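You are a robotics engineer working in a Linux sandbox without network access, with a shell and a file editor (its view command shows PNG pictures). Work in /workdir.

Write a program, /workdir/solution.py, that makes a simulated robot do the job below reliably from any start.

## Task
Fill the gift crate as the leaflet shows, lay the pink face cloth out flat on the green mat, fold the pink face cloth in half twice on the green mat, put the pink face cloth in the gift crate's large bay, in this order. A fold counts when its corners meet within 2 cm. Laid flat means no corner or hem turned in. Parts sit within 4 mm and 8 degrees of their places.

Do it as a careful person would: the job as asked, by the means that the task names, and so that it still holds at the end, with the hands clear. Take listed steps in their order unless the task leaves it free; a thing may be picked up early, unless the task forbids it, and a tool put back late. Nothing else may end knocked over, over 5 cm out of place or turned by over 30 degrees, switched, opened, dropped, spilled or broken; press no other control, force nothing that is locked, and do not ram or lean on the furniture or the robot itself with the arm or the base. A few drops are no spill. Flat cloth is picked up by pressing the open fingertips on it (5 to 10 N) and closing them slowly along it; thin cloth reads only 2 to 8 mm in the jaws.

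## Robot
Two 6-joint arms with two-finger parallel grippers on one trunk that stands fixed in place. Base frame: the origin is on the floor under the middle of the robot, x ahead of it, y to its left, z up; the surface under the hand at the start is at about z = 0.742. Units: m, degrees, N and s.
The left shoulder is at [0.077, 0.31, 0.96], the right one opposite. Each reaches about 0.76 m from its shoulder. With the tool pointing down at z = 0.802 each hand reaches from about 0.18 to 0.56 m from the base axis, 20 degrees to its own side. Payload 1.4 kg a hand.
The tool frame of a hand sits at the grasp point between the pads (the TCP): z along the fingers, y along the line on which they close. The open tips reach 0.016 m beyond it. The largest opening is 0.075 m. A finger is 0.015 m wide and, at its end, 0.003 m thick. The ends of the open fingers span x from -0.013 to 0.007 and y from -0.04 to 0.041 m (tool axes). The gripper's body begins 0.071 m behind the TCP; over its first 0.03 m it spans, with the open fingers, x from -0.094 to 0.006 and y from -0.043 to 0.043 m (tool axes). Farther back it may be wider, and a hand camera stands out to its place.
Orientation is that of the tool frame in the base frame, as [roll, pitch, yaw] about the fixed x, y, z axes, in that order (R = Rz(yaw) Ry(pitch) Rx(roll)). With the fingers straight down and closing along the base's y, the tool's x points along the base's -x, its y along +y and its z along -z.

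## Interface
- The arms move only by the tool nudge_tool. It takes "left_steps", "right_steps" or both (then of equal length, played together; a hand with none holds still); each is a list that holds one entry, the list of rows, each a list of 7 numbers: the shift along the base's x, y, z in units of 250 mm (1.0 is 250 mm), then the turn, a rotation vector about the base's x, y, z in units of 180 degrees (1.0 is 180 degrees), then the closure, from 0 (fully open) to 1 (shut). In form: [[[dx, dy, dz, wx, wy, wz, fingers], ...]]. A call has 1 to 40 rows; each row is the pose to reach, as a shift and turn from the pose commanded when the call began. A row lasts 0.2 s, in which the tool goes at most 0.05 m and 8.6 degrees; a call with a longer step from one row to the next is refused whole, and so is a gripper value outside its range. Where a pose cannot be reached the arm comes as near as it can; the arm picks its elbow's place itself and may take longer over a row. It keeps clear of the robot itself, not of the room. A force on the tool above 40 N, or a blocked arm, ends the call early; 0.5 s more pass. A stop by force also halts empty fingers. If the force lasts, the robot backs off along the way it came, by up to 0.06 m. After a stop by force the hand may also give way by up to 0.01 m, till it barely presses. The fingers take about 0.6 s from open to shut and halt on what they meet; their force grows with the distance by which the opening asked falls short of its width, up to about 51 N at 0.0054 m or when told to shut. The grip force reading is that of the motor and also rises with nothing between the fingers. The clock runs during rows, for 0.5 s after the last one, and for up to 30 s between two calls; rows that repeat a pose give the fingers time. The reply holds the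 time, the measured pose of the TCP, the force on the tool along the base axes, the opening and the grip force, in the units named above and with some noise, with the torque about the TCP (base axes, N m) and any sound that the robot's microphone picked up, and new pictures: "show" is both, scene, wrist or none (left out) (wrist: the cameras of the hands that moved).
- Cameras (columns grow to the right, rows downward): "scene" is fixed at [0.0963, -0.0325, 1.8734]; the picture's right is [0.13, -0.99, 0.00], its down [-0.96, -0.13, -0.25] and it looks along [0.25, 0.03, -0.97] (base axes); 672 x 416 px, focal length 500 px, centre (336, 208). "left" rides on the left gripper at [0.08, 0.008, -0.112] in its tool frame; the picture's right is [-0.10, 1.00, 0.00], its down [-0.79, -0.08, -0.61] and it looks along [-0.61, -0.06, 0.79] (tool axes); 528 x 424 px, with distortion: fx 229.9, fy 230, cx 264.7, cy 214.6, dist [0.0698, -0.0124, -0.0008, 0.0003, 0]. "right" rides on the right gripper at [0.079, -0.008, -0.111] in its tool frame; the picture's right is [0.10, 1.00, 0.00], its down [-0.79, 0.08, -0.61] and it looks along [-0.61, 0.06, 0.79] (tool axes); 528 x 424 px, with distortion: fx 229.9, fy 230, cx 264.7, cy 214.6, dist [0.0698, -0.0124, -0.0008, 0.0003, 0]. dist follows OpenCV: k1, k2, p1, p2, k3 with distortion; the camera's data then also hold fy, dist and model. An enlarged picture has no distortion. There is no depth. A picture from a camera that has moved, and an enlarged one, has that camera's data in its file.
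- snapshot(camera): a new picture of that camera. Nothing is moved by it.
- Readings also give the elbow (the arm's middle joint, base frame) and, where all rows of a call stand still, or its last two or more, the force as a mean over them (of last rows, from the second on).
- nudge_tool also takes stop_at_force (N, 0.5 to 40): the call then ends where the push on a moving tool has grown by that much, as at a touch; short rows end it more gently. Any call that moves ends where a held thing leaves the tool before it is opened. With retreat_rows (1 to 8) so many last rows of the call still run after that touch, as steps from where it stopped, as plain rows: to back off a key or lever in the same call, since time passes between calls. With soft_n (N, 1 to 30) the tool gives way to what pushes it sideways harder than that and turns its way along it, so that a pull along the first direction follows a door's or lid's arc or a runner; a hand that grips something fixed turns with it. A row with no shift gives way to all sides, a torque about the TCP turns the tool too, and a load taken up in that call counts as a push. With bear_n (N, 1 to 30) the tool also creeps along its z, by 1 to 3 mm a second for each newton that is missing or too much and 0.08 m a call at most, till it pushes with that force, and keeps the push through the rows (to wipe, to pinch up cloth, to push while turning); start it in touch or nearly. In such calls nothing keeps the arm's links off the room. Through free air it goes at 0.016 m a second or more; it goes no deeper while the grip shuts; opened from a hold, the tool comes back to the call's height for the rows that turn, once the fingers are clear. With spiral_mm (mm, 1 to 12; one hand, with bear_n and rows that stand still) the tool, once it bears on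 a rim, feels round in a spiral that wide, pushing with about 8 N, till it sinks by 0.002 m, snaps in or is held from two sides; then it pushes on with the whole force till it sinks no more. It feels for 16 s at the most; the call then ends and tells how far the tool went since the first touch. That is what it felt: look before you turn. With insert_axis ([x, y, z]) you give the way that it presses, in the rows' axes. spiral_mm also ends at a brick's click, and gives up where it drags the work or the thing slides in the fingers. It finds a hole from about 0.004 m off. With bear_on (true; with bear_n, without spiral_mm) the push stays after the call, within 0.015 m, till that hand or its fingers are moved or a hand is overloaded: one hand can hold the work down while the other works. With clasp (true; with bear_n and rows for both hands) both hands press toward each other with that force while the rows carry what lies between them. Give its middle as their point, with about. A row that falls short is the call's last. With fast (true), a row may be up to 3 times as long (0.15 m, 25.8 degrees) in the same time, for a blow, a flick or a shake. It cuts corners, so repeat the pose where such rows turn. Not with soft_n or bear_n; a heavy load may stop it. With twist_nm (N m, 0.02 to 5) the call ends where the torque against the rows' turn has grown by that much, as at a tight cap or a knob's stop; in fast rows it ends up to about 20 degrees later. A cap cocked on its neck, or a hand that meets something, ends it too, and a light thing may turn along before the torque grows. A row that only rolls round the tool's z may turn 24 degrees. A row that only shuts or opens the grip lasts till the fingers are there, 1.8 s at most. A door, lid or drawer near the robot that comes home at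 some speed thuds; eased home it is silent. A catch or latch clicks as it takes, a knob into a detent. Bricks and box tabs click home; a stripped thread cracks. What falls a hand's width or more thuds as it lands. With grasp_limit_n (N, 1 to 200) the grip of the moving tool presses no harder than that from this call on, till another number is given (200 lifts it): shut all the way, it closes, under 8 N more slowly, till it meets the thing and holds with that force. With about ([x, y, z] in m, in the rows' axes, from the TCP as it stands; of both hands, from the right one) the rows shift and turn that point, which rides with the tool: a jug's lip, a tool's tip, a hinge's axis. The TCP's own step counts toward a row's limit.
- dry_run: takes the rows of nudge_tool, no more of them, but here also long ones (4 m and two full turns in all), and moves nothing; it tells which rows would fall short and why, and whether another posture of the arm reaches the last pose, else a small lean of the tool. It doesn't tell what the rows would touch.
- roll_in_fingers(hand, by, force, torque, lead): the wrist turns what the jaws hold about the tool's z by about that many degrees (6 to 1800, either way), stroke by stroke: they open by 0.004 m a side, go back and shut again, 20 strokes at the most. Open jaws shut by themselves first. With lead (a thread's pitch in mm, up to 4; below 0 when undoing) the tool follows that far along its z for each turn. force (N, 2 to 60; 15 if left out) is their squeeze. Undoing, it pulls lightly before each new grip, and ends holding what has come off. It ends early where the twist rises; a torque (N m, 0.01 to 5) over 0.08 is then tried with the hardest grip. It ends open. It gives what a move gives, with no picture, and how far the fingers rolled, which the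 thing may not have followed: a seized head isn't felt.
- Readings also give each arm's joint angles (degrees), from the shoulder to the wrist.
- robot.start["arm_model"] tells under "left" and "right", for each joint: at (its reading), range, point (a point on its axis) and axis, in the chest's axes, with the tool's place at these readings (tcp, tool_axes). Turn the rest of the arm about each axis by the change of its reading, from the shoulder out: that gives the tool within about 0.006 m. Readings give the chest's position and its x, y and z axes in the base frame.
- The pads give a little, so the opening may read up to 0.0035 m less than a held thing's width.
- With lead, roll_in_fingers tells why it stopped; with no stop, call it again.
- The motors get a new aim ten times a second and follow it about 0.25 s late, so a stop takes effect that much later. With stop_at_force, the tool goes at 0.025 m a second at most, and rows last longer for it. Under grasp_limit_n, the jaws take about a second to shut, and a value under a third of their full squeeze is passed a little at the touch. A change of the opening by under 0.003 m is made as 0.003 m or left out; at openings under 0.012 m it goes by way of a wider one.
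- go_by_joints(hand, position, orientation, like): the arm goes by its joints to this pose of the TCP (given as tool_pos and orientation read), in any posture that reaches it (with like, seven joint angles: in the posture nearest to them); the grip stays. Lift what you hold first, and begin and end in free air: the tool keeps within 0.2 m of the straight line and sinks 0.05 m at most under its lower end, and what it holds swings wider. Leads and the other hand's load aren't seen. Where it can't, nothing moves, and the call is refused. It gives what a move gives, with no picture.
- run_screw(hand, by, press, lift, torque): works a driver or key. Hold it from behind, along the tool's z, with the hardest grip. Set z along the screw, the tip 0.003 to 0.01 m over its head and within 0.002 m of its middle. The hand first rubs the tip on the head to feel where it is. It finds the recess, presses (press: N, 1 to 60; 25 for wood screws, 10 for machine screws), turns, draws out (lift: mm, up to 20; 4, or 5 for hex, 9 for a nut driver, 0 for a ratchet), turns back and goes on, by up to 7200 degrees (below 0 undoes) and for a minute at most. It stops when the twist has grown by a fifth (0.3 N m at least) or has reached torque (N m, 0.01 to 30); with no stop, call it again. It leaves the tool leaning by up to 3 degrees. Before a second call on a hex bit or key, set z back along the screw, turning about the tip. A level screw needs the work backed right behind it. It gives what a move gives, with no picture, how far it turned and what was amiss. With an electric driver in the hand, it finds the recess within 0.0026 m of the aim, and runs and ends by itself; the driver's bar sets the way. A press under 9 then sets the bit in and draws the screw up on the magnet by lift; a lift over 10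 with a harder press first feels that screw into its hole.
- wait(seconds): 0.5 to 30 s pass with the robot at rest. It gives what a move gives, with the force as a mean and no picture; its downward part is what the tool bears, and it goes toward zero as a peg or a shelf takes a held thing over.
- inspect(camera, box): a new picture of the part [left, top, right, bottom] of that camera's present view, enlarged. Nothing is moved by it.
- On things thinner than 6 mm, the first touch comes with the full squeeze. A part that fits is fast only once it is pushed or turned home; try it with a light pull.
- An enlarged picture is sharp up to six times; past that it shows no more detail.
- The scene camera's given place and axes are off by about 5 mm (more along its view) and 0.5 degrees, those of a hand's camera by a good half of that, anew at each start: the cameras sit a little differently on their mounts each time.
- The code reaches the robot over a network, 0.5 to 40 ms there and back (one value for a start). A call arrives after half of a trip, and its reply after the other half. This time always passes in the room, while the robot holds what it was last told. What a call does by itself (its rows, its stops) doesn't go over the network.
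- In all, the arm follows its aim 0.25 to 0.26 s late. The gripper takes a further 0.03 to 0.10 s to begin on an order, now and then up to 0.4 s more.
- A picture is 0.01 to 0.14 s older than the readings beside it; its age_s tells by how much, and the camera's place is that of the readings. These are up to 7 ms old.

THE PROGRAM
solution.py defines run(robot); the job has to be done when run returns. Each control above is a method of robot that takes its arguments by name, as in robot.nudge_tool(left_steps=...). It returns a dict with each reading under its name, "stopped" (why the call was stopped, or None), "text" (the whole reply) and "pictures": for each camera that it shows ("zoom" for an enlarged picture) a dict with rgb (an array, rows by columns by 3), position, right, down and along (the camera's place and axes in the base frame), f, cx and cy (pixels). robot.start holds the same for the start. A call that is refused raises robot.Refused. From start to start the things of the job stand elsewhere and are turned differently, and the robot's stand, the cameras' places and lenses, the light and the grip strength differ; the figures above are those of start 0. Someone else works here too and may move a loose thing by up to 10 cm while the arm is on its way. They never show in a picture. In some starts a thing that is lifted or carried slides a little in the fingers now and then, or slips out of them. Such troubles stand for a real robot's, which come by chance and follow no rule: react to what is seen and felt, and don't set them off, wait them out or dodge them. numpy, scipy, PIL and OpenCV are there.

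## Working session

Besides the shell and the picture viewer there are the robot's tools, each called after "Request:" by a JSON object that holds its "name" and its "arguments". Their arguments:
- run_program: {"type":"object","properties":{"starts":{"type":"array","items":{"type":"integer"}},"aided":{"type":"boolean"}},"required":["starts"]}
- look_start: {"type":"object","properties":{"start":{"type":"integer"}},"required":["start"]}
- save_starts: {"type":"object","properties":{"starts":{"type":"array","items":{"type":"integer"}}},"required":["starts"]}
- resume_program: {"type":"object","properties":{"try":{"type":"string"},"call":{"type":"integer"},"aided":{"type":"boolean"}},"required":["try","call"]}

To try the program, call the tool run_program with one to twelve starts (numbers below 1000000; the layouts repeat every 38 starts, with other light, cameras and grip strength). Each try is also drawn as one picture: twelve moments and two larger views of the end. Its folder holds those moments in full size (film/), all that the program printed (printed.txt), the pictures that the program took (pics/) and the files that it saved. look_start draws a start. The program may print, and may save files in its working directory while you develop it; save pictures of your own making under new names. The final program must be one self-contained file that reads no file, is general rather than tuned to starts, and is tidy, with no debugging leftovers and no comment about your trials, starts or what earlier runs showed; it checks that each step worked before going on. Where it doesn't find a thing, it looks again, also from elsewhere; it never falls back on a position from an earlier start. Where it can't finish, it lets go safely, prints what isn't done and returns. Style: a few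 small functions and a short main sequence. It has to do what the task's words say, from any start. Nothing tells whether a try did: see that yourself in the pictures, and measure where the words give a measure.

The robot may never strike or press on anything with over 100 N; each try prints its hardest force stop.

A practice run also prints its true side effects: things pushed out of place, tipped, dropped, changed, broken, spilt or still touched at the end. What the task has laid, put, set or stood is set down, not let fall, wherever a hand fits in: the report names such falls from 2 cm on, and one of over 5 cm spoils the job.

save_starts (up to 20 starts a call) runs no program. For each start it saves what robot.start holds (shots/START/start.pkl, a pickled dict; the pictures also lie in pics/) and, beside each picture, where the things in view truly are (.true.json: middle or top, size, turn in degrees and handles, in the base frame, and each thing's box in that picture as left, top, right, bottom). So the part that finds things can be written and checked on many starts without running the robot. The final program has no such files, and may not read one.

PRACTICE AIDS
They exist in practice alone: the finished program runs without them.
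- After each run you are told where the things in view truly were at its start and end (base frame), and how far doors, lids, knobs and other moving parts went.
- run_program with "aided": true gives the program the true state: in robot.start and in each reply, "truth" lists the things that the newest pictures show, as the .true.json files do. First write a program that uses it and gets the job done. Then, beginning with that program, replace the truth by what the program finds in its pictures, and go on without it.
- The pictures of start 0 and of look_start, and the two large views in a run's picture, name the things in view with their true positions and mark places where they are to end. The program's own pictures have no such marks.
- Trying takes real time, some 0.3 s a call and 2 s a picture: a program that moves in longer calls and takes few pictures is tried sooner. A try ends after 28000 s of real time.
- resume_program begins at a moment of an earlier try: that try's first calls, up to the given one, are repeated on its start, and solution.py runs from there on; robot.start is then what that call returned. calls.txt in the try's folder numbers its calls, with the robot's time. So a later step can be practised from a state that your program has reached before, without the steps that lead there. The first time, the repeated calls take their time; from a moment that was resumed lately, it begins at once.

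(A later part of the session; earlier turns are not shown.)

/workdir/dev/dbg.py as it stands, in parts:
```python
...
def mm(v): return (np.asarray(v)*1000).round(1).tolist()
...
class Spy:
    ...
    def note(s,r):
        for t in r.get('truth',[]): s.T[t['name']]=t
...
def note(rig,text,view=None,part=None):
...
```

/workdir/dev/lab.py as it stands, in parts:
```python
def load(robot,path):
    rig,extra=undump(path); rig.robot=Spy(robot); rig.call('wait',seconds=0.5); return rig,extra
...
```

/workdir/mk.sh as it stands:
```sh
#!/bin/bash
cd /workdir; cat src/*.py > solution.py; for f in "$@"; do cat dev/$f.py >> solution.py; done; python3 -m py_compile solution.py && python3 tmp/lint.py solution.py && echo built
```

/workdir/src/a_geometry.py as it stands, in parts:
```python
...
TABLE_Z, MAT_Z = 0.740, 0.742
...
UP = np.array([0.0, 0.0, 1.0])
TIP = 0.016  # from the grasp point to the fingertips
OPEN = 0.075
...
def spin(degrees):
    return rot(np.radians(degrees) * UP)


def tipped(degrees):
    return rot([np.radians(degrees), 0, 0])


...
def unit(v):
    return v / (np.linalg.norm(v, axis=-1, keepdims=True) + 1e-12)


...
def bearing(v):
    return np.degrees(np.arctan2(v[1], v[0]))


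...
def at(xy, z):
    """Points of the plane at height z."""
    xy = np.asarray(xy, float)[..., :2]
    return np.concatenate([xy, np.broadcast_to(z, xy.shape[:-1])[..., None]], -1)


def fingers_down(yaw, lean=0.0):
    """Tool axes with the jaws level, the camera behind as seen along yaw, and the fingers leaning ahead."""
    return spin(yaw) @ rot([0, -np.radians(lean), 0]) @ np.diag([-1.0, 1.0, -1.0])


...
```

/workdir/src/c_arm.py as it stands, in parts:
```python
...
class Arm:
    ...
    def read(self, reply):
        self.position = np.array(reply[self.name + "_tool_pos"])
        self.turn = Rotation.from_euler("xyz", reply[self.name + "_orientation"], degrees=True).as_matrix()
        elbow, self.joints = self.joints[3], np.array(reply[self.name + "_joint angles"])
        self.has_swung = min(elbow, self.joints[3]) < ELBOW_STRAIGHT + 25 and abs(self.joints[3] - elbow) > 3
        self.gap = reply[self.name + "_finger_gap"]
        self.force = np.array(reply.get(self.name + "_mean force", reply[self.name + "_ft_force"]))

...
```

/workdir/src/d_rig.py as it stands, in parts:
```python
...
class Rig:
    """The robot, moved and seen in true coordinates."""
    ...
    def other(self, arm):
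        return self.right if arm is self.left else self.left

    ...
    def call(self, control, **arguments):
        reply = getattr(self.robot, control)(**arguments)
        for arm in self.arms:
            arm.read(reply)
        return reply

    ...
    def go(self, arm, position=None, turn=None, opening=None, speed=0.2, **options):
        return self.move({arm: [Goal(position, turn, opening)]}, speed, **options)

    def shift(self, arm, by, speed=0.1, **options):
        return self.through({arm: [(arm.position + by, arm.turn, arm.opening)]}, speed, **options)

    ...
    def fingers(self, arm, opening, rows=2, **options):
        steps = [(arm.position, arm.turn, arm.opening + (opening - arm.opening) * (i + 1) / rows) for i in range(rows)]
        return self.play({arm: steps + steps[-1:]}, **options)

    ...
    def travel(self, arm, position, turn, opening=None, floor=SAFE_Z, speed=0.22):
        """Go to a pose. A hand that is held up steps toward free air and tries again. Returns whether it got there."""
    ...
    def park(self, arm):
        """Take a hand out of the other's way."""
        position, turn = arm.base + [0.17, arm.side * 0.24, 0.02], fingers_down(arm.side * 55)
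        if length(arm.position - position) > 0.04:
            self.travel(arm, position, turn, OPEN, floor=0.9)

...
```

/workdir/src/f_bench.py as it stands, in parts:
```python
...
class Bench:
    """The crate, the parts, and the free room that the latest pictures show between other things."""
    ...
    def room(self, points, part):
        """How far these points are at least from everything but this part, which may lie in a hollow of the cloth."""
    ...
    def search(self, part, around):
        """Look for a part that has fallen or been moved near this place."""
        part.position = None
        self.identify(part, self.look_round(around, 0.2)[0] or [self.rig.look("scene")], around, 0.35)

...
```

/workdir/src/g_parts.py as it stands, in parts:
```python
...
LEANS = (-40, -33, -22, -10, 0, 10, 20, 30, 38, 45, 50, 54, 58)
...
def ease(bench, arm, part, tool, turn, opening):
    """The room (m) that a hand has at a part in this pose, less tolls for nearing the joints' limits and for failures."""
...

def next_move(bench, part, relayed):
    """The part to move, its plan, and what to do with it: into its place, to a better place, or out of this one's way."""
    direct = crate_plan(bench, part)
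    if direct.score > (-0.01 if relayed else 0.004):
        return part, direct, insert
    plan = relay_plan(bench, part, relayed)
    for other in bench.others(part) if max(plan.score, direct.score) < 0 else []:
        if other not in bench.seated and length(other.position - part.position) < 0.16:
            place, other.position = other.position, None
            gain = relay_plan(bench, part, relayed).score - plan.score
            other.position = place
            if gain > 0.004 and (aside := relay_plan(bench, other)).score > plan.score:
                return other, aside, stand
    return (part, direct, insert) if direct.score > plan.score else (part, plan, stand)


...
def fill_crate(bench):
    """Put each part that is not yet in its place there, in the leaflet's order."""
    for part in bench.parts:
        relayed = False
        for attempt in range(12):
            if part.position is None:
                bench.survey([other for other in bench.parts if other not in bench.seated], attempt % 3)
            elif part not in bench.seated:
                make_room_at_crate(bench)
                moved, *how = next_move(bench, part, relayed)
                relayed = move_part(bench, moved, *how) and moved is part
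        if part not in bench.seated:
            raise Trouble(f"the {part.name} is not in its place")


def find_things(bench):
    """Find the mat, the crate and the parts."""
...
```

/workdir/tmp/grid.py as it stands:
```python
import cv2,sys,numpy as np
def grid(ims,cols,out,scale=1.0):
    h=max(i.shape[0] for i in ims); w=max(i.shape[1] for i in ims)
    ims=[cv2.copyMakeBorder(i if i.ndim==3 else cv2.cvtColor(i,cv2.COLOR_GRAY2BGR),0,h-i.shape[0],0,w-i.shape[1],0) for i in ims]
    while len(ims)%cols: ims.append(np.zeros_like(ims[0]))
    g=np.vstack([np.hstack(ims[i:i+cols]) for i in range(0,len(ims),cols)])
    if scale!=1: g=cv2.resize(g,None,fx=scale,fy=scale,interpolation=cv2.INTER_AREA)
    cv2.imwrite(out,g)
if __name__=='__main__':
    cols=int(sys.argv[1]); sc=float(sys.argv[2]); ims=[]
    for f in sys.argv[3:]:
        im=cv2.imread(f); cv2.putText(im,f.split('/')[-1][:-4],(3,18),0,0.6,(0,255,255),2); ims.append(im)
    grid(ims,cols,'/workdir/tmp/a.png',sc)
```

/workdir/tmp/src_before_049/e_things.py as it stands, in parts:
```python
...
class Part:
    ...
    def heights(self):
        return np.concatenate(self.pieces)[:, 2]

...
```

View /workdir/runs/054_start85/film.png

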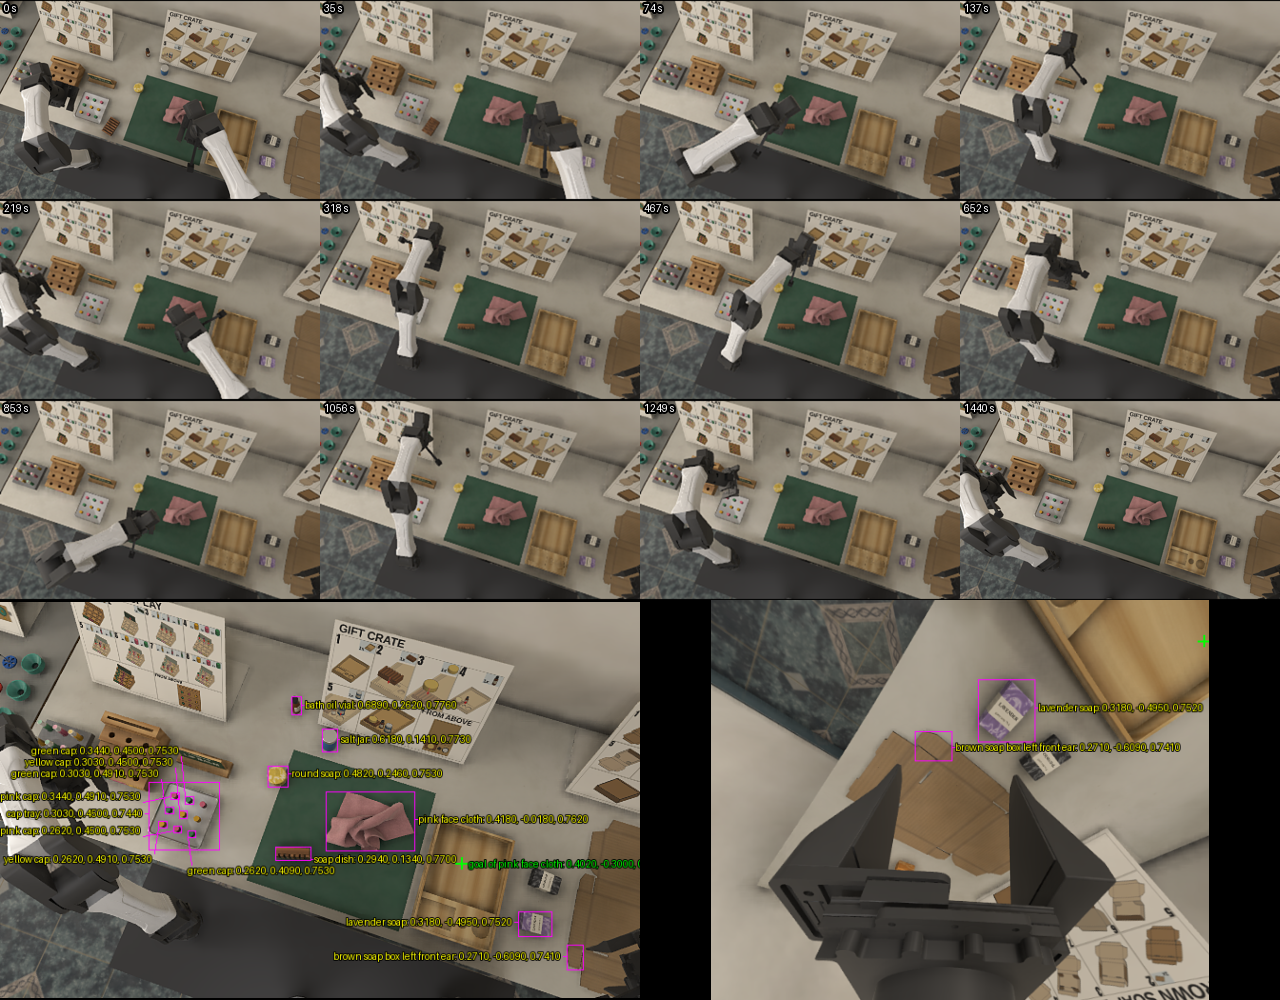

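```bash
cd /workdir; sed -n 1,140p runs/054_start85/calls.txt | awk '{printf "%s:%s:%s ", $1,$2,substr($4,1,1)}'; echo; ls runs/054_start85/pics | grep png | sed -n 1,70p | tr '\n' ' '; cat dev/full.py
```

```text
1:0.1:i 2:1.1:w 3:1.1:i 4:2.2:w 5:2.3:i 6:2.5:i 7:6.2:n 8:10.1:n 9:11.1:w 10:11.2:i 11:17.3:n 12:18.3:w 13:18.3:i 14:22.8:n 15:23.8:w 16:23.9:i 17:26.8:n 18:27.8:w 19:27.8:i 20:31.1:n 21:34.9:n 22:35.9:w 23:35.9:i 24:41.6:n 25:42.6:w 26:42.7:i 27:46.6:n 28:47.6:w 29:47.6:i 30:47.8:i 31:56.3:n 32:59.4:n 33:60.5:w 34:60.5:i 35:61.6:n 36:62.5:n 37:63.9:n 38:65.7:n 39:69.3:n 40:70.5:n 41:73.4:n 42:74.5:w 43:74.5:i 44:75.6:w 45:75.6:i 46:80.3:n 47:81.3:w 48:81.4:i 49:82.5:w 50:82.5:i 51:87.1:n 52:88.2:w 53:88.2:i 54:89.3:w 55:89.3:i 56:91.8:n 57:92.8:w 58:92.8:i 59:93.9:w 60:94.0:i 61:97.9:n 62:98.9:w 63:98.9:i 64:100.0:w 65:100.1:i 66:104.3:n 67:105.3:w 68:105.4:i 69:106.5:w 70:106.5:i 71:121.2:n 72:124.2:w 73:124.3:i 74:125.4:w 75:125.4:i 76:128.5:n 77:131.5:w 78:131.6:i 79:132.7:w 80:132.7:i 81:136.8:n 82:137.9:w 83:137.9:i 84:139.0:w 85:139.0:i 86:150.4:n 87:151.4:w 88:151.5:i 89:152.5:w 90:152.6:i 91:158.2:n 92:159.2:w 93:159.2:i 94:160.3:w 95:160.4:i 96:164.2:n 97:165.2:w 98:165.2:i 99:166.3:w 100:166.4:i 101:181.2:n 102:182.2:w 103:182.3:i 104:188.3:n 105:189.4:w 106:189.4:i 107:193.3:n 108:194.3:w 109:194.3:i 110:200.0:n 111:201.0:w 112:201.1:i 113:207.5:n 114:211.3:n 115:212.3:w 116:212.4:i 117:218.1:n 118:219.1:w 119:219.1:i 120:223.0:n 121:224.0:w 122:224.0:i 123:224.1:i 124:232.3:n 125:237.3:n 126:238.3:w 127:238.3:i 128:239.6:n 129:241.6:n 130:242.6:w 131:242.6:i 132:243.7:w 133:243.8:i 134:246.0:n 135:247.0:w 136:247.0:i 137:248.1:w 138:248.2:i 139:252.8:n 140:253.8:w 
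000_left.png 000_right.png 000_scene.png 001_zoom.png 003_zoom.png 005_zoom.png 006_zoom.png 011_zoom.png 016_zoom.png 020_zoom.png 023_zoom.png 029_zoom.png 033_zoom.png 037_zoom.png 038_zoom.png 043_zoom.png 055_zoom.png 057_zoom.png 061_zoom.png 063_zoom.png 067_zoom.png 069_zoom.png 073_zoom.png 075_zoom.png 079_zoom.png 081_zoom.png 085_zoom.png 087_zoom.png 091_zoom.png 093_zoom.png 097_zoom.png 099_zoom.png 103_zoom.png 105_zoom.png 109_zoom.png 111_zoom.png 115_zoom.png 117_zoom.png 120_zoom.png 122_zoom.png 126_zoom.png 129_zoom.png 133_zoom.png 136_zoom.png 141_zoom.png 145_zoom.png 148_zoom.png 149_zoom.png 154_zoom.png 158_zoom.png 160_zoom.png 164_zoom.png 166_zoom.png 169_zoom.png 171_zoom.png 174_zoom.png 177_zoom.png 180_zoom.png 182_zoom.png 185_zoom.png 187_zoom.png 192_zoom.png 194_zoom.png 197_zoom.png 199_zoom.png 202_zoom.png 205_zoom.png 210_zoom.png 212_zoom.png 215_zoom.png _run=run; CAP=3000
@guarded
def run(robot):
    spy=Spy(robot); _note=spy.note
    def note(r):
        _note(r)
        if spy.clock>CAP: raise TimeoutError('clock')
    spy.note=note
    _run(spy); print('clock',round(spy.clock))
```

```bash
cd /workdir/runs/054_start85/pics && python3 ../../../tmp/grid.py 5 0.55 055_zoom.png 061_zoom.png 067_zoom.png 073_zoom.png 075_zoom.png 079_zoom.png 081_zoom.png 085_zoom.png 087_zoom.png 093_zoom.png 154_zoom.png 158_zoom.png 164_zoom.png 177_zoom.png 182_zoom.png; cd /workdir; sed -n '/^class Part/,/^def fit_part/p;/^def colour_spots/,/^class Crate/p' src/e_things.py
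```

```text
class Part:
    """A thing for the crate: its shape, its colours by height, the height to grip it, its place, and its foot's pose."""
    name: str
    size: tuple
    shape: list
    colours: list
    grip: float
    place: np.ndarray
    lid: tuple = None  # radius and height of a lid's lower rim
    position: np.ndarray = None
    axes: np.ndarray = field(default_factory=lambda: np.eye(3))

    @property
    def is_round(self):
        return self.size[0] == self.size[1]

    @property
    def is_lying(self):
        return abs(self.axes[2, 2]) < 0.7

    @property
    def pieces(self):
        return [piece @ self.axes.T + self.position for piece in self.shape]

    @property
    def heights(self):
        return np.concatenate(self.pieces)[:, 2]

    @property
    def middle(self):
        return self.along(self.size[2] / 2)

    def along(self, height):
        """A point of its own upright axis."""
        return self.position + height * self.axes[:, 2]

    def posed(self, middle, axes):
        return replace(self, position=middle - self.size[2] / 2 * axes[:, 2], axes=axes)

    def colour(self, tint):
        return np.max([colour(tint) for colour, _ in self.colours], 0)

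    def edge(self, inside, outside):
        darker = ramp(inside[..., 2] - outside[..., 2], 0.0, 0.3)
        return (0.5 + 0.5 * self.colour(inside)) * (1 - (0.9 - 0.6 * darker) * self.colour(outside))

    def outline(self, view, above=-1.0):
        """Its edges in a view, leaving out its foot up to a height; from near by, also the ridges on its top."""
        edges, outer = contours(view, self.pieces)
        height, eye = (edges[:, 0] - self.position) @ self.axes[:, 2], view.position - self.position
        ridges = (height > self.size[2] - 0.0015) & (eye @ self.axes[:, 2] > max(0.5 * length(eye), 0.05)) & (
            view.f / length(eye) > 1000)
        edges, eye = edges[(outer | ridges) & (height > above)], eye @ self.axes
        if self.lid and length(eye[:2]) > 0.035:
            rim = ring(self.lid[1] * UP, self.lid[0], 24, bearing(eye) - 55, bearing(eye) + 55) * [[1], [-1]]
            edges = np.r_[edges, placed(rim, self.position, self.axes)]
        return edges

    def distance(self, points):
        """How far these points are from the body; below zero inside it."""
        local = (points - self.position) @ self.axes
        side = length(local[..., :2]) - self.size[0] / 2 if self.is_round else (
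            abs(local[..., :2]) - np.divide(self.size[:2], 2)).max(-1)
        return np.maximum(side, abs(local[..., 2] - self.size[2] / 2) - self.size[2] / 2)


def leaflet_parts():
    """The parts in the leaflet's order."""
    dish = [bevelled((0.0558, 0.085), 0, 0.017)] + [bevelled((0.056, 0.0079), 0.015, 0.023, (0, 0.01286 * i)) for i in range(-3, 4)]
    soap = [lathe((0.0247, 0), (0.0255, 0.001), (0.026, 0.0025), (0.026, 0.0215), (0.0255, 0.023), (0.0247, 0.024))]
    vial = [lathe((0.011, 0), (0.0119, 0.001), (0.0119, 0.048), (0.007, 0.056)),
            lathe((0.0086, 0.055), (0.0086, 0.0715), (0.008, 0.072))]
    jar = [lathe((0.0202, 0), (0.021, 0.001), (0.021, 0.046), (0.0204, 0.047), (0.0204, 0.0645), (0.019, 0.066))]
    return [Part("soap dish", (0.056, 0.085, 0.023), dish, [(is_brown, (0.01, 0.02))], 0.0165, at(POCKET, SEAT_Z)),
            Part("round soap", (0.052, 0.052, 0.024), soap, [(is_yellow, (0.008, 0.02))], 0.014, at(POCKET, SEAT_Z + 0.023)),
            Part("bath oil vial", (0.024, 0.024, 0.072), vial, [(is_brown, (0.006, 0.025, 0.045)), (is_black, (0.064,))],
                 0.036, at(SMALL_HOLE, SEAT_Z)),
            Part("salt jar", (0.042, 0.042, 0.066), jar, [(is_blue, (0.005, 0.015, 0.025, 0.035))], 0.04,
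                 at(LARGE_HOLE, SEAT_Z), lid=(0.0206, 0.0523))]


def coloured(views, points, colours, foot=MAT_Z, reach=0):
    """The share of the views in which these colours show at their heights above each point, or so many cells from it."""
    sights = [(colour, *from_above(view, points, foot + height))
              for view in views for colour, heights in colours for height in heights]
    return (sum(seen * cv2.dilate(np.float32(seen * colour(tints)), disc(reach)) for colour, tints, seen in sights)
            / (sum(seen for _, _, seen in sights) + 0.2 * len(sights)))


def variances(spread):
    """The covariance of a pose that is in doubt by so many metres along, and degrees about, the base's axes."""
    return np.diag(np.r_[spread[:3], np.radians(spread[3:])] ** 2)


def fit_body(view, edges, position, axes, spread, judge):
    """Lay a body's edges on a view. Gives its pose and the fit."""
    def moved(x):
        return position + x[:3], rot(x[3:]) @ axes

    local = placed(edges, -position @ axes, axes.T)
    fit = fit_outline(view, lambda x: pixel_pairs(view, placed(local, *moved(x))), variances(spread), judge)
    return *moved(fit.x), fit


def fit_part(view, part, spread, above=-1.0):
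def colour_spots(part, views, around, radius):
    """The points in space round which the views agree best on a part's main colour."""
    points, heights = grid(around, radius, 0.004), TABLE_Z + np.arange(0.005, 0.08, 0.007)
    shares = np.array([coloured(views, points, [(part.colours[0][0], (0,))], z, 2) for z in heights]) ** 3
    scores = ndimage.gaussian_filter(shares, (1, 3, 3)) - ndimage.gaussian_filter(shares, (1, 16, 16))
    peaks = np.argwhere((scores == ndimage.maximum_filter(scores, (23, 25, 25))) & (scores > 0.02))
    return [at(points[i, j], heights[k]) for k, i, j in sorted(peaks, key=lambda cell: -scores[tuple(cell)])[:3]]


def fit_in_views(views, part, spread):
    """A part as it lies on its outlines in several views, and a score for that."""
    weights, pull, score = np.linalg.inv(variances(spread)), np.zeros(6), 0.0
    for view in views:
        found, fit = fit_part(view, part, spread)
        if is_shown(view, found, fit):
            weight = fit.information @ np.linalg.inv(np.eye(6) + variances([0.002] * 3 + [1.5] * 3) @ fit.information)
            weights, score = weights + weight, score + fit.score / len(views)
            pull += weight @ np.r_[found.middle - part.middle, rotvec(found.axes @ part.axes.T)]
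    move = np.linalg.solve(weights, pull)
    return part.posed(part.middle + move[:3], rot(move[3:]) @ part.axes), score


def colour_patch(view, part, place):
    """The pixels round a place that have a part's main colour."""
    scale = view.f / length(place - view.position)
    mask = np.uint8(part.colours[0][0](view.tint(cv2.GaussianBlur(view.rgb, (0, 0), 0.0007 * scale))) > 0.5 + view.hidden)
    _, labels, _, centres = cv2.connectedComponentsWithStats(cv2.morphologyEx(mask, cv2.MORPH_OPEN, disc(0.001 * scale)))
    return np.argwhere((labels > 0) & (length(centres - view.project(place)) < 0.055 * scale)[labels])[:, ::-1]


def patches_middle(views, patches, place):
    """Where the lines of sight through the middles of these patches meet, near a place."""
    weights, pull = 1e-6 * np.eye(3), np.zeros(3)
    for view, patch in zip(views, patches):
        if len(patch) > 20:
            hull = cv2.moments(cv2.convexHull(np.float32(patch)))
            ray = unit(view.rays(np.array([hull["m10"], hull["m01"]]) / hull["m00"]))
            weight = (np.eye(3) - np.outer(ray, ray)) * hull["m00"] * (length(place - view.position) / view.f) ** 2
            weights, pull = weights + weight, pull + weight @ (view.position - place)
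    return place + np.linalg.solve(weights, pull)


def pose_near(part, views, place):
    """Find how a part stands or lies whose main colour shows round a point. Returns whether it was found."""
    def rated(guess, spread):
        found, score = fit_in_views(views, guess, spread)
        inside = [view.covered(found.pieces, 3)[patch[:, 1], patch[:, 0]].mean() for view, patch in zip(views, patches) if len(patch)]
        return found, score * ramp(np.mean(inside), 0.5, 0.9)

    for _ in range(2):
        patches = [colour_patch(view, part, place) for view in views]
        place = patches_middle(views, patches, place)
    if sum(len(patch) > 20 for patch in patches) < max(len(views) / 2, 1):
        return False
    counts = {0: 1, 40: 6, 90: 12, 180: 1} if part.is_round else {0: 12, 90: 12, 180: 12}
    turns = [spin(360 * i / count) @ tipped(tip) for tip, count in counts.items() for i in range(count)
             if part.is_round or tip == 90 or 2 * i < count]
    guesses = [replace(part, position=place - np.mean(part.colours[0][1]) * axes[:, 2], axes=axes) for axes in turns]
    for kept, spread in ((4, [0.006] * 3 + [12] * 3), (3, [0.004] * 3 + [6] * 3), (1, [0.002] * 3 + [1.5] * 3)):
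        fits = sorted((rated(guess, spread) for guess in guesses), key=lambda fit: -fit[1] - 0.03 * fit[0].axes[2, 2])[:kept]
        guesses = [found for found, _ in fits]
    found, score = fits[0]
    if score > 0.52:
        part.position, part.axes = found.position, found.axes
    return score > 0.52


def crate_edge(inside, outside):
    """The crate's top faces are lighter than its walls."""
    return is_wood(inside) * np.maximum(ramp(inside[..., 2] - outside[..., 2], 0.0, 0.1), 1 - is_wood(outside))


@dataclass
class Crate:
```

View /workdir/tmp/a.png

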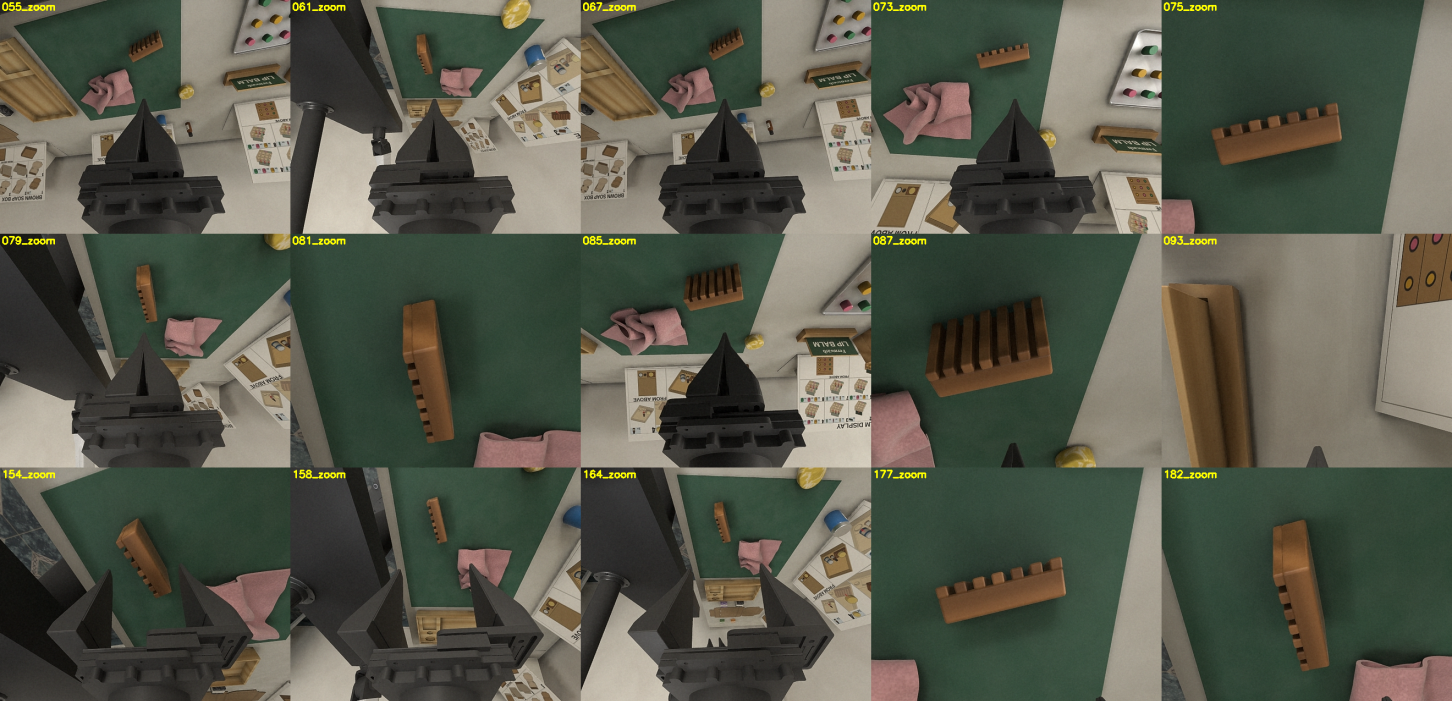

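View /workdir/runs/054_start84/film.png

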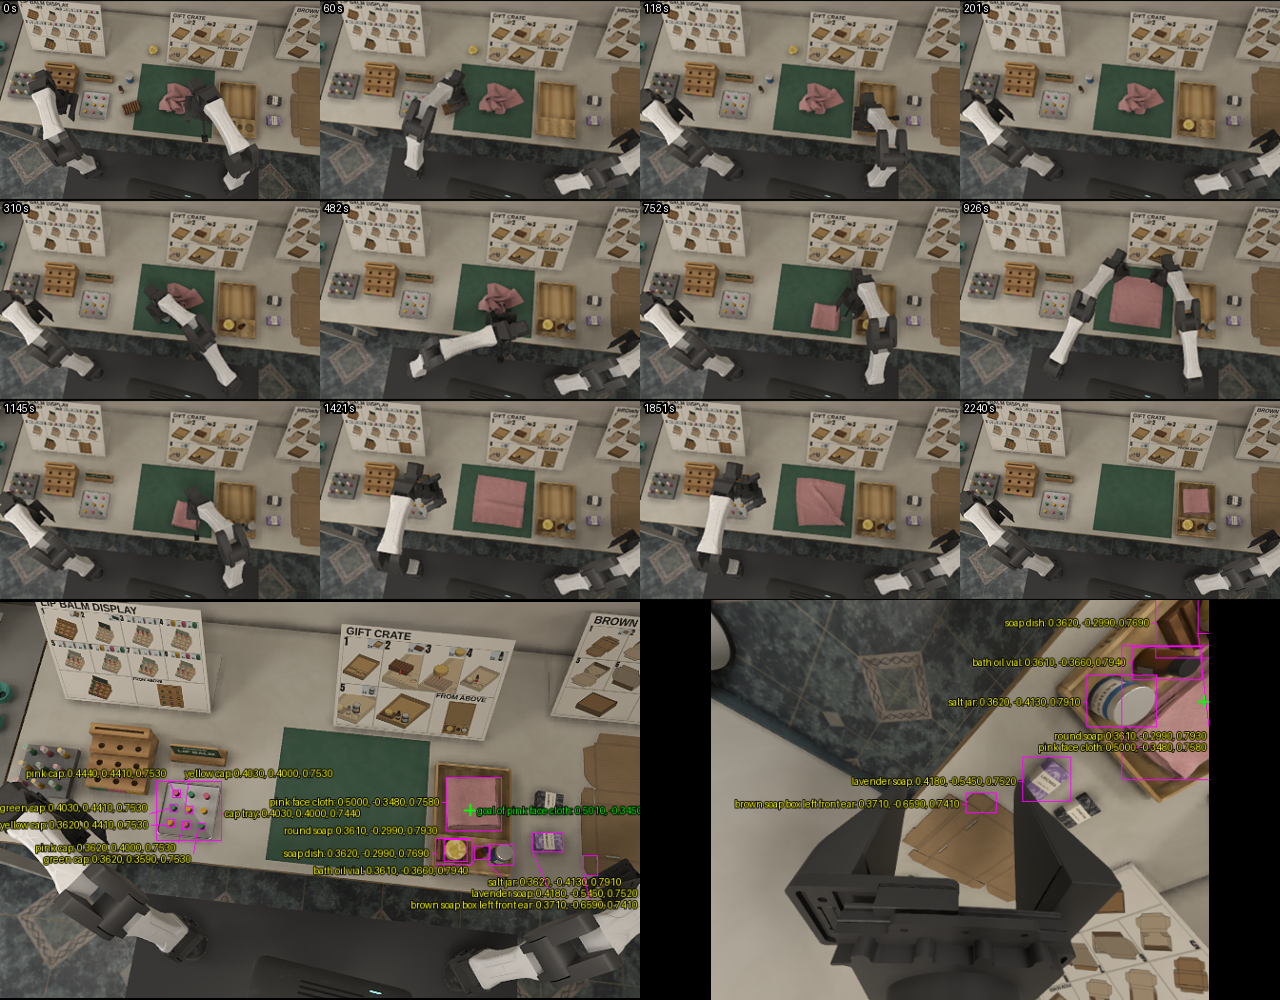

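```bash
cd /workdir && grep -n "def tipped" -A4 src/a_geometry.py; grep -n "def fingers_down" -A5 src/a_geometry.py; for s in 84 89 94 93; do echo $s; grep -v -E "s (nudge_tool|wait|inspect)$" runs/054_start$s/calls.txt | cut -c1-200 | head -20; done; cat tmp/env.py
```

```text
35:def tipped(degrees):
36-    return rot([np.radians(degrees), 0, 0])
37-
38-
39-def towards(start, end):
75:def fingers_down(yaw, lean=0.0):
76-    """Tool axes with the jaws level, the camera behind as seen along yaw, and the fingers leaning ahead."""
77-    return spin(yaw) @ rot([0, -np.radians(lean), 0]) @ np.diag([-1.0, 1.0, -1.0])
78-
79-
80-def rectangle(size, centre=(0, 0), yaw=0.0):
84
89
94
93
import glob,json,sys,pickle
sys.path.insert(0,'/workdir/tmp')
for f in sorted(glob.glob('/workdir/src/*.py')): exec(compile(open(f).read(),f,'exec'))
exec(open('/workdir/dev/dbg.py').read())
from grid import grid as montage
def true(s):
    T={}
    for c in ('scene','left','right'):
        for t in json.load(open(f'/workdir/shots/{s}/pics/000_{c}.true.json'))['things']: T[t['name']]=t
    return T
def bgr(v): return np.ascontiguousarray(v.rgb[:,:,::-1]).clip(0,255).astype(np.uint8)
def dots(im,P,col=(0,255,0),r=1):
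    for p in np.reshape(P,(-1,2)):
        if abs(p).max()<5000: cv2.circle(im,tuple(np.rint(p*16).astype(int)),int(r*16),col,-1,cv2.LINE_AA,4)
    return im
def survey(s):
    rig,V=undump(f'/workdir/runs/019_start{s}/survey.pkl'); m=at(rig.mat,MAT_Z)
    for c,v,j in V: v.rgb=v.rgb.astype(np.float32); v.position=m+(v.position-m)*1.0102
    T=true(s); off=rig.mat-(np.array(T["gift crate's large bay"]['top'][:2])+[-0.019,0.325])
    return rig,V,T,off
```

```bash
cd /workdir && python3 - <<'E'
def sub(f,a,b):
    s=open(f).read(); assert s.count(a)==1,(f,a,s.count(a)); open(f,'w').write(s.replace(a,b))
sub('src/e_things.py','''    @property
    def pieces(self):
        return [piece @ self.axes.T + self.position for piece in self.shape]
''','''    @property
    def is_on_long_edge(self):
        return not self.is_round and abs(self.axes[2, 0]) > 0.75

    @property
    def pieces(self):
        return [piece @ self.axes.T + self.position for piece in self.shape]
''')
sub('src/e_things.py','''             if part.is_round or tip == 90 or 2 * i < count]
''','''             if part.is_round or tip == 90 or 2 * i < count]
    turns += [] if part.is_round else [spin(yaw) @ tipped(90) @ spin(90) for yaw in range(0, 360, 30)]
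''')
sub('src/g_parts.py','''def next_move(bench, part, relayed):''','''def tip_over(bench, part):
    """Tip over a part that stands on its long edge, too long for the jaws; where there is room, onto its foot."""
    rig, top, ways = bench.rig, at(part.middle, part.heights.max() - 0.012), []
    for arm, side, facing, lean in itertools.product(rig.arms, (-1, 1), (-90, 90), LEANS):
        way = side * unit(at(part.axes[:, 2], 0))
        turn = fingers_down(bearing(way) + facing, lean)
        stroke = [top - TIP * turn[:, 2] + reach * way for reach in (-0.035, 0.02)]
        landing = np.clip(bench.room(at(top + 0.04 * way, MAT_Z + 0.004), part) - 0.02, -0.01, 0.01)
        score = min(ease(bench, arm, part, tool, turn, 0) for tool in stroke) + landing - 0.008 * side - 1e-4 * abs(lean)
        ways.append((score, arm, stroke, turn))
    _, arm, stroke, turn = max(ways, key=lambda way: way[0])
    note(rig, f'TIP {_:.4f} {arm.name} {mm(stroke[0])} {mm(stroke[1])} {turn[:, 2].round(2)}', None, part)
    rig.park(rig.other(arm))
    arm.failures.append((stroke[0], turn))
    if rig.travel(arm, stroke[0] + 0.05 * UP, turn, 0):
        for tool in stroke:
            rig.go(arm, tool, stop_at_force=12)
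        rig.shift(arm, 0.06 * UP)
    bench.search(part, part.position)


def next_move(bench, part, relayed):''')
sub('src/g_parts.py','''            elif part not in bench.seated:
                make_room''','''            elif part.is_on_long_edge:
                tip_over(bench, part)
            elif part not in bench.seated:
                make_room''')
E
sed -n 1,22p dev/dbg.py; sed -n '/^def guarded/,/^def /p;/def odd/,/def note/p' dev/dbg.py | head -40; ls dev; grep -n "def at" -A6 src/a_geometry.py
```

```text
# ---- DEV helpers
import pickle, os
np.set_printoptions(precision=4, suppress=True, linewidth=200)
KEEP_VIEWS=False
def log(*a):
    with open('log.txt','a') as f: print(*a, file=f)
def mm(v): return (np.asarray(v)*1000).round(1).tolist()
def truth(r,name):
    for t in r.get('truth',[]):
        if t['name']==name: return t
class Spy:
    def __init__(s,robot): s.r=robot; s.start=robot.start; s.Refused=robot.Refused; s.n=0; s.last=robot.start; s.T={}; s.note(robot.start); s.clock=0
    def odd(s,k,r):
        t=[l for l in r.get('text','').split('\n') if any(w in l for w in ('short','reach','clear','limit','sound','thud','left the'))]
        if t: log('  TEXT',s.n,k,' | '.join(t)[:400])
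    def note(s,r):
        for t in r.get('truth',[]): s.T[t['name']]=t
    def __getattr__(s,k):
        def f(**kw):
            s.n+=1; r=getattr(s.r,k)(**kw); s.last=r; s.note(r); s.odd(k,r); s.clock=r.get('clock',s.clock); return r
        return f
    def odd(s,k,r):
        t=[l for l in r.get('text','').split('\n') if any(w in l for w in ('short','reach','clear','limit','sound','thud','left the'))]
        if t: log('  TEXT',s.n,k,' | '.join(t)[:400])
    def note(s,r):
def guarded(main):
    def run(robot):
        try: main(robot)
        except Exception as e:
            import traceback; log(traceback.format_exc()); print('EXC',repr(e)[:200],[f'{f.name}:{f.lineno}' for f in traceback.extract_tb(e.__traceback__)[1:]])
    return run
def true_c(rig): return np.array(rig.robot.T['pink face cloth']['own_corners'])+np.r_[true_off(rig),0]
base.py
c1.py
c2.py
c3.py
c4.py
cl.py
d1.py
dbg.py
e1.py
e10.py
e11.py
e12.py
e13.py
e14.py
e2.py
e3.py
e4.py
e5.py
e6.py
e7.py
e8.py
e9.py
full.py
kin.py
lab.py
p1.py
x1.py
x10.py
x2.py
x3.py
x6.py
x7.py
x8.py
x9.py
y.py
69:def at(xy, z):
70-    """Points of the plane at height z."""
71-    xy = np.asarray(xy, float)[..., :2]
72-    return np.concatenate([xy, np.broadcast_to(z, xy.shape[:-1])[..., None]], -1)
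73-
74-
75-def fingers_down(yaw, lean=0.0):
```

Request:
{"name": "save_starts", "arguments": {"starts": [85,84]}}

```text
shots/85: start.pkl, pics/000_scene.true.json, pics/000_right.true.json, pics/000_left.true.json
shots/84: start.pkl, pics/000_scene.true.json, pics/000_right.true.json, pics/000_left.true.json
```

```bash
cd /workdir && cat > dev/t1.py <<'E'
@guarded
def run(robot):
    spy=Spy(robot); first=pickle.load(open('/workdir/shots/85/start.pkl','rb')); now=spy.start; spy.start=first
    rig=Rig(spy); rig.left.opening=0; rig.call('wait',seconds=.5); rig.fingers(rig.left,OPEN); bench=Bench(rig)
    _note=spy.note
    def cap(r):
        _note(r)
        if spy.clock>420: raise TimeoutError('clock')
    spy.note=cap
    find_things(bench); log('found',[(p.name,p.position,p.axes[2]) for p in bench.parts])
    make=fill_crate; others=bench.parts[1:]
    _mp=move_part
    def mp(b,part,*a):
        if bench.seated: raise TimeoutError('done')
        return _mp(b,part,*a)
    globals()['move_part']=mp
    fill_crate(bench)
E
./mk.sh dbg t1 | tail -1
```

```text
built
```

Request:
{"name": "resume_program", "arguments": {"try": "054_start85", "call": 45, "aided": true}}

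```text
start 85: the program ran to its end; ended at 155 s after 47 calls; force stops 0; side effects: none; picture: runs/056_start85/film.png
truly, at the start (base frame, m): soap dish middle [0.24, 0.313, 0.751], turned -13.0 degrees; round soap middle [0.482, 0.246, 0.753], turned 59.0 degrees; bath oil vial middle [0.689, 0.262, 0.776], turned -5.0 degrees; salt jar middle [0.618, 0.141, 0.773], turned 86.0 degrees; pink face cloth middle [0.418, -0.018, 0.762], its own corners [[0.422, 0.049, 0.745], [0.362, -0.03, 0.745], [0.447, -0.151, 0.745], [0.501, 0.052, 0.746]], 34% lying open; green mat top [0.383, 0.025, 0.742], turned 90.0 degrees; gift crate's large bay top [0.402, -0.3, 0.745], turned 90.0 degrees; yellow cap middle [0.262, 0.491, 0.753], turned -90.0 degrees; pink cap middle [0.262, 0.45, 0.753], turned -90.0 degrees; green cap middle [0.303, 0.491, 0.753], turned -90.0 degrees; yellow cap middle [0.303, 0.45, 0.753], turned -90.0 degrees; green cap middle [0.262, 0.409, 0.753], turned -90.0 degrees; yellow cap middle [0.303, 0.409, 0.753], turned -90.0 degrees; pink cap middle [0.344, 0.491, 0.753], turned -90.0 degrees; cap tray middle [0.303, 0.45, 0.744], turned -90.0 degrees; green cap middle [0.344, 0.45, 0.753], turned -90.0 degrees
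truly, at the end (base frame, m): soap dish middle [0.294, 0.134, 0.77], turned -74.0 degrees; round soap middle [0.482, 0.246, 0.753], turned 59.0 degrees; bath oil vial middle [0.689, 0.262, 0.776], turned -5.0 degrees; salt jar middle [0.618, 0.141, 0.773], turned 86.0 degrees; pink face cloth middle [0.418, -0.018, 0.762], its own corners [[0.422, 0.049, 0.745], [0.362, -0.03, 0.745], [0.447, -0.151, 0.745], [0.501, 0.052, 0.746]], 34% lying open; green mat top [0.383, 0.025, 0.742], turned 90.0 degrees; gift crate's large bay top [0.402, -0.3, 0.745], turned 90.0 degrees; lavender soap middle [0.318, -0.495, 0.752], turned -86.0 degrees; brown soap box left front ear middle [0.271, -0.609, 0.741], turned to 0.0 degrees (shut 90.0, open 0.0); brown soap box left side middle [0.366, -0.609, 0.741], turned to 0.0 degrees (shut 90.0, open 0.0); charcoal soap middle [0.428, -0.5, 0.752], turned -95.0 degrees; green cap middle [0.262, 0.409, 0.753], turned -90.0 degrees; yellow cap middle [0.303, 0.409, 0.753], turned -90.0 degrees; pink cap middle [0.344, 0.409, 0.753], turned -90.0 degrees; brown soap box wall top middle [0.25, -0.72, 0.741], turned to 0.0 degrees (shut 90.0, open 0.0); brown soap box inner wall middle [0.227, -0.72, 0.741], turned to 0.0 degrees (shut 90.0, open 0.0)
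truly, parts that move: brown soap box left front ear turns from 90 (shut) to 0 (open) degrees: 0 at the start, 0 to 0 on the way, 0 at the end; brown soap box left side turns from 90 (shut) to 0 (open) degrees: 0 at the start, 0 to 0 on the way, 0 at the end; brown soap box wall top turns from 90 (shut) to 0 (open) degrees: 0 at the start, 0 to 0 on the way, 0 at the end; brown soap box inner wall turns from 90 (shut) to 0 (open) degrees: 0 at the start, 0 to 0 on the way, 0 at the end; brown soap box front wall turns from 90 (shut) to 0 (open) degrees: -0 at the start, -0 to -0 on the way, -0 at the end; brown soap box left back ear turns from 90 (shut) to 0 (open) degrees: 0 at the start, 0 to 0 on the way, 0 at the end
EXC TypeError('reshape() takes exactly 1 argument (0 given)') ['run:2443', 'fill_crate:1732', 'tip_over:1677', 'room:1198', 'shows:139', 'sample:135']
```

```bash
cd /workdir && grep -v "left?" runs/055_start85/log.txt | cut -c1-260 | head -50
```

```text
grep: runs/055_start85/log.txt: No such file or directory
```

```bash
cd /workdir && grep -v "left?" runs/056_start85/log.txt | cut -c1-260 | head -4; python3 - <<'E'
def sub(f,a,b):
    s=open(f).read(); assert s.count(a)==1,(f,a,s.count(a)); open(f,'w').write(s.replace(a,b))
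sub('src/g_parts.py','''        landing = np.clip(bench.room(at(top + 0.04 * way, MAT_Z + 0.004), part) - 0.02, -0.01, 0.01)
        score = min(ease(bench, arm, part, tool, turn, 0) for tool in stroke) + landing - 0.008 * side - 1e-4 * abs(lean)
        ways.append((score, arm, stroke, turn))
''','''        landing = bench.room(at(top + 0.045 * way + np.outer((-0.025, 0, 0.025), part.axes[:, 1]), MAT_Z + 0.004), part)
        score = min(ease(bench, arm, part, tool, turn, 0) for tool in stroke) + np.clip(landing.min() - 0.015, -0.02, 0)
        ways.append((score - 0.007 * side - 1e-4 * abs(lean), arm, stroke, turn))
''')
E
./mk.sh dbg t1 | tail -1
```

```text
 47   155 FOUND soap dish spot [287,139,773] at [287,123,771] tilt 90 to -164 | true [286,124,770] tilt 90
found [('soap dish', array([0.2981, 0.1263, 0.7714]), array([1.    , 0.0004, 0.0042])), ('round soap', array([0.4741, 0.2359, 0.7409]), array([-0.0002, -0.0002,  1.    ])), ('bath oil vial', array([0.6804, 0.2515, 0.7408]), array([0.0001, 0.    , 1.    ])), ('
Traceback (most recent call last):
  File "solution.py", line 2389, in run
built
```

Request:
{"name": "resume_program", "arguments": {"try": "054_start85", "call": 45, "aided": true}}

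```text
start 85: the program ran to its end; ended at 364 s after 186 calls; force stops 0; side effects: none; picture: runs/057_start85/film.png
truly, at the start (base frame, m): soap dish middle [0.24, 0.313, 0.751], turned -13.0 degrees; round soap middle [0.482, 0.246, 0.753], turned 59.0 degrees; bath oil vial middle [0.689, 0.262, 0.776], turned -5.0 degrees; salt jar middle [0.618, 0.141, 0.773], turned 86.0 degrees; pink face cloth middle [0.418, -0.018, 0.762], its own corners [[0.422, 0.049, 0.745], [0.362, -0.03, 0.745], [0.447, -0.151, 0.745], [0.501, 0.052, 0.746]], 34% lying open; green mat top [0.383, 0.025, 0.742], turned 90.0 degrees; gift crate's large bay top [0.402, -0.3, 0.745], turned 90.0 degrees; yellow cap middle [0.262, 0.491, 0.753], turned -90.0 degrees; pink cap middle [0.262, 0.45, 0.753], turned -90.0 degrees; green cap middle [0.303, 0.491, 0.753], turned -90.0 degrees; yellow cap middle [0.303, 0.45, 0.753], turned -90.0 degrees; green cap middle [0.262, 0.409, 0.753], turned -90.0 degrees; yellow cap middle [0.303, 0.409, 0.753], turned -90.0 degrees; pink cap middle [0.344, 0.491, 0.753], turned -90.0 degrees; cap tray middle [0.303, 0.45, 0.744], turned -90.0 degrees; green cap middle [0.344, 0.45, 0.753], turned -90.0 degrees
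truly, at the end (base frame, m): soap dish middle [0.264, -0.254, 0.769], turned -91.0 degrees; round soap middle [0.482, 0.246, 0.753], turned 59.0 degrees; bath oil vial middle [0.689, 0.262, 0.776], turned -5.0 degrees; salt jar middle [0.618, 0.141, 0.773], turned 86.0 degrees; pink face cloth middle [0.418, -0.018, 0.762], its own corners [[0.422, 0.049, 0.745], [0.362, -0.03, 0.745], [0.447, -0.151, 0.745], [0.501, 0.052, 0.746]], 34% lying open; green mat top [0.383, 0.025, 0.742], turned 90.0 degrees; gift crate's large bay top [0.402, -0.3, 0.745], turned 90.0 degrees; gift crate middle [0.358, -0.3, 0.756], turned -90.0 degrees; yellow cap middle [0.262, 0.491, 0.753], turned -90.0 degrees; green cap middle [0.303, 0.491, 0.753], turned -90.0 degrees; pink cap middle [0.262, 0.45, 0.753], turned -90.0 degrees; yellow cap middle [0.303, 0.45, 0.753], turned -90.0 degrees; pink cap middle [0.344, 0.491, 0.753], turned -90.0 degrees; lavender soap middle [0.318, -0.495, 0.752], turned -86.0 degrees; cap tray middle [0.303, 0.45, 0.744], turned -90.0 degrees; green cap middle [0.262, 0.409, 0.753], turned -90.0 degrees
truly, parts that move: brown soap box left front ear turns from 90 (shut) to 0 (open) degrees: 0 at the start, 0 to 0 on the way, 0 at the end; brown soap box left side turns from 90 (shut) to 0 (open) degrees: 0 at the start, 0 to 0 on the way, 0 at the end; brown soap box wall top turns from 90 (shut) to 0 (open) degrees: 0 at the start, 0 to 0 on the way, 0 at the end; brown soap box inner wall turns from 90 (shut) to 0 (open) degrees: 0 at the start, 0 to 0 on the way, 0 at the end; brown soap box front wall turns from 90 (shut) to 0 (open) degrees: -0 at the start, -0 to -0 on the way, -0 at the end; brown soap box left back ear turns from 90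 (shut) to 0 (open) degrees: 0 at the start, 0 to 0 on the way, 0 at the end
EXC TimeoutError('done') ['run:2443', 'fill_crate:1736', 'mp:2440']
```

```bash
cd /workdir && grep -v "left?" $(ls -d runs/*_start85 | tail -1)/log.txt | cut -c1-260 | head -50
```

```text
 47   156 FOUND soap dish spot [287,139,773] at [287,123,771] tilt 90 to -164 | true [286,124,770] tilt 90
found [('soap dish', array([0.2981, 0.1262, 0.7714]), array([1.    , 0.0005, 0.0041])), ('round soap', array([0.4743, 0.2361, 0.7409]), array([-0.0001, -0.0004,  1.    ])), ('bath oil vial', array([0.6805, 0.2516, 0.7409]), array([0.0001, 0.    , 1.    ])), ('
 47   156 TIP 0.0246 left [253.4, 113.6, 803.5] [306.3, 128.5, 803.5] [ 0.  0. -1.]
 81   207 FOUND soap dish spot [308,148,794] at [320,133,755] tilt 1 to -6 | true [320,133,753] tilt 0
 81   207 PLAN soap dish 10.8 left yaw -74 lean -0 roll 0 gap 75 to [280,30,742] yaw -75 tip 0
 84   224 hover [0.9, 0.0, -0.5] err [0.6, 0.2, 1.3] tilt 0 fit 1.0/0.98
 87   228 down [0.7, -0.7, -0.9] gap 0.0558
  TEXT 88 nudge_tool stopped in row 6 (left hand): the held thing left the tool; the commanded pose is now the measured one
 88   230 LOST fit 1.0/0.98
119   263 FOUND soap dish spot [317,119,794] at [324,112,755] tilt 0 to -5 | true [324,112,753] tilt 0
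119   263 PLAN soap dish 10.8 left yaw -84 lean -0 roll 0 gap 75 to [280,30,742] yaw -75 tip 0
122   280 hover [0.8, -0.1, -0.6] err [1.1, 0.1, 1.2] tilt 0 fit 1.0/0.98
125   284 down [0.9, -0.1, 0.4] gap 0.0554
  TEXT 126 nudge_tool stopped in row 9 (left hand): the held thing left the tool; the commanded pose is now the measured one
126   287 LOST fit 1.0/0.98
157   315 FOUND soap dish spot [270,63,815] at [274,32,754] tilt 0 to -68 | true [273,32,753] tilt 0
157   315 PLAN soap dish 14.8 right yaw 105 lean -0 roll 0 gap 69 to [255,-264,758] yaw 90 tip 0.0
161   338 hover [-0.5, 1.7, -0.3] err [0.1, 1.2, 1.0] tilt 0 fit 1.0/0.98
165   343 down [1.7, 1.5, 3.1] gap 0.0554
170   349 held [0.4, -1.1, -0.8] [-0.2 -0.7 -0.2] err [-1.4, 1.1, 0.8] tilt 0 fit 0.8/0.96
173   352  aim [-1.3, 2.2, -29.0] crate 153 0.93 z 0.7716 f [ 0. -1.  1.]
176   355  aim [0.2, -0.4, -14.3] crate 121 0.90 z 0.7717 f [ 0. -1.  1.]
179   358  aim [0.4, 0.9, -1.7] crate 113 0.91 z 0.7715 f [-0.  0.  3.]
182   360  aim [0.3, 0.8, -1.6] crate 113 0.91 z 0.7714 f [0. 0. 3.]
Traceback (most recent call last):
  File "solution.py", line 2389, in run
    try: main(robot)
         ~~~~^^^^^^^
  File "solution.py", line 2443, in run
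    fill_crate(bench)
    ~~~~~~~~~~^^^^^^^
  File "solution.py", line 1736, in fill_crate
    relayed = move_part(bench, moved, *how) and moved is part
              ~~~~~~~~~^^^^^^^^^^^^^^^^^^^^
  File "solution.py", line 2440, in mp
    if bench.seated: raise TimeoutError('done')
                     ^^^^^^^^^^^^^^^^^^^^^^^^^^
TimeoutError: done
```

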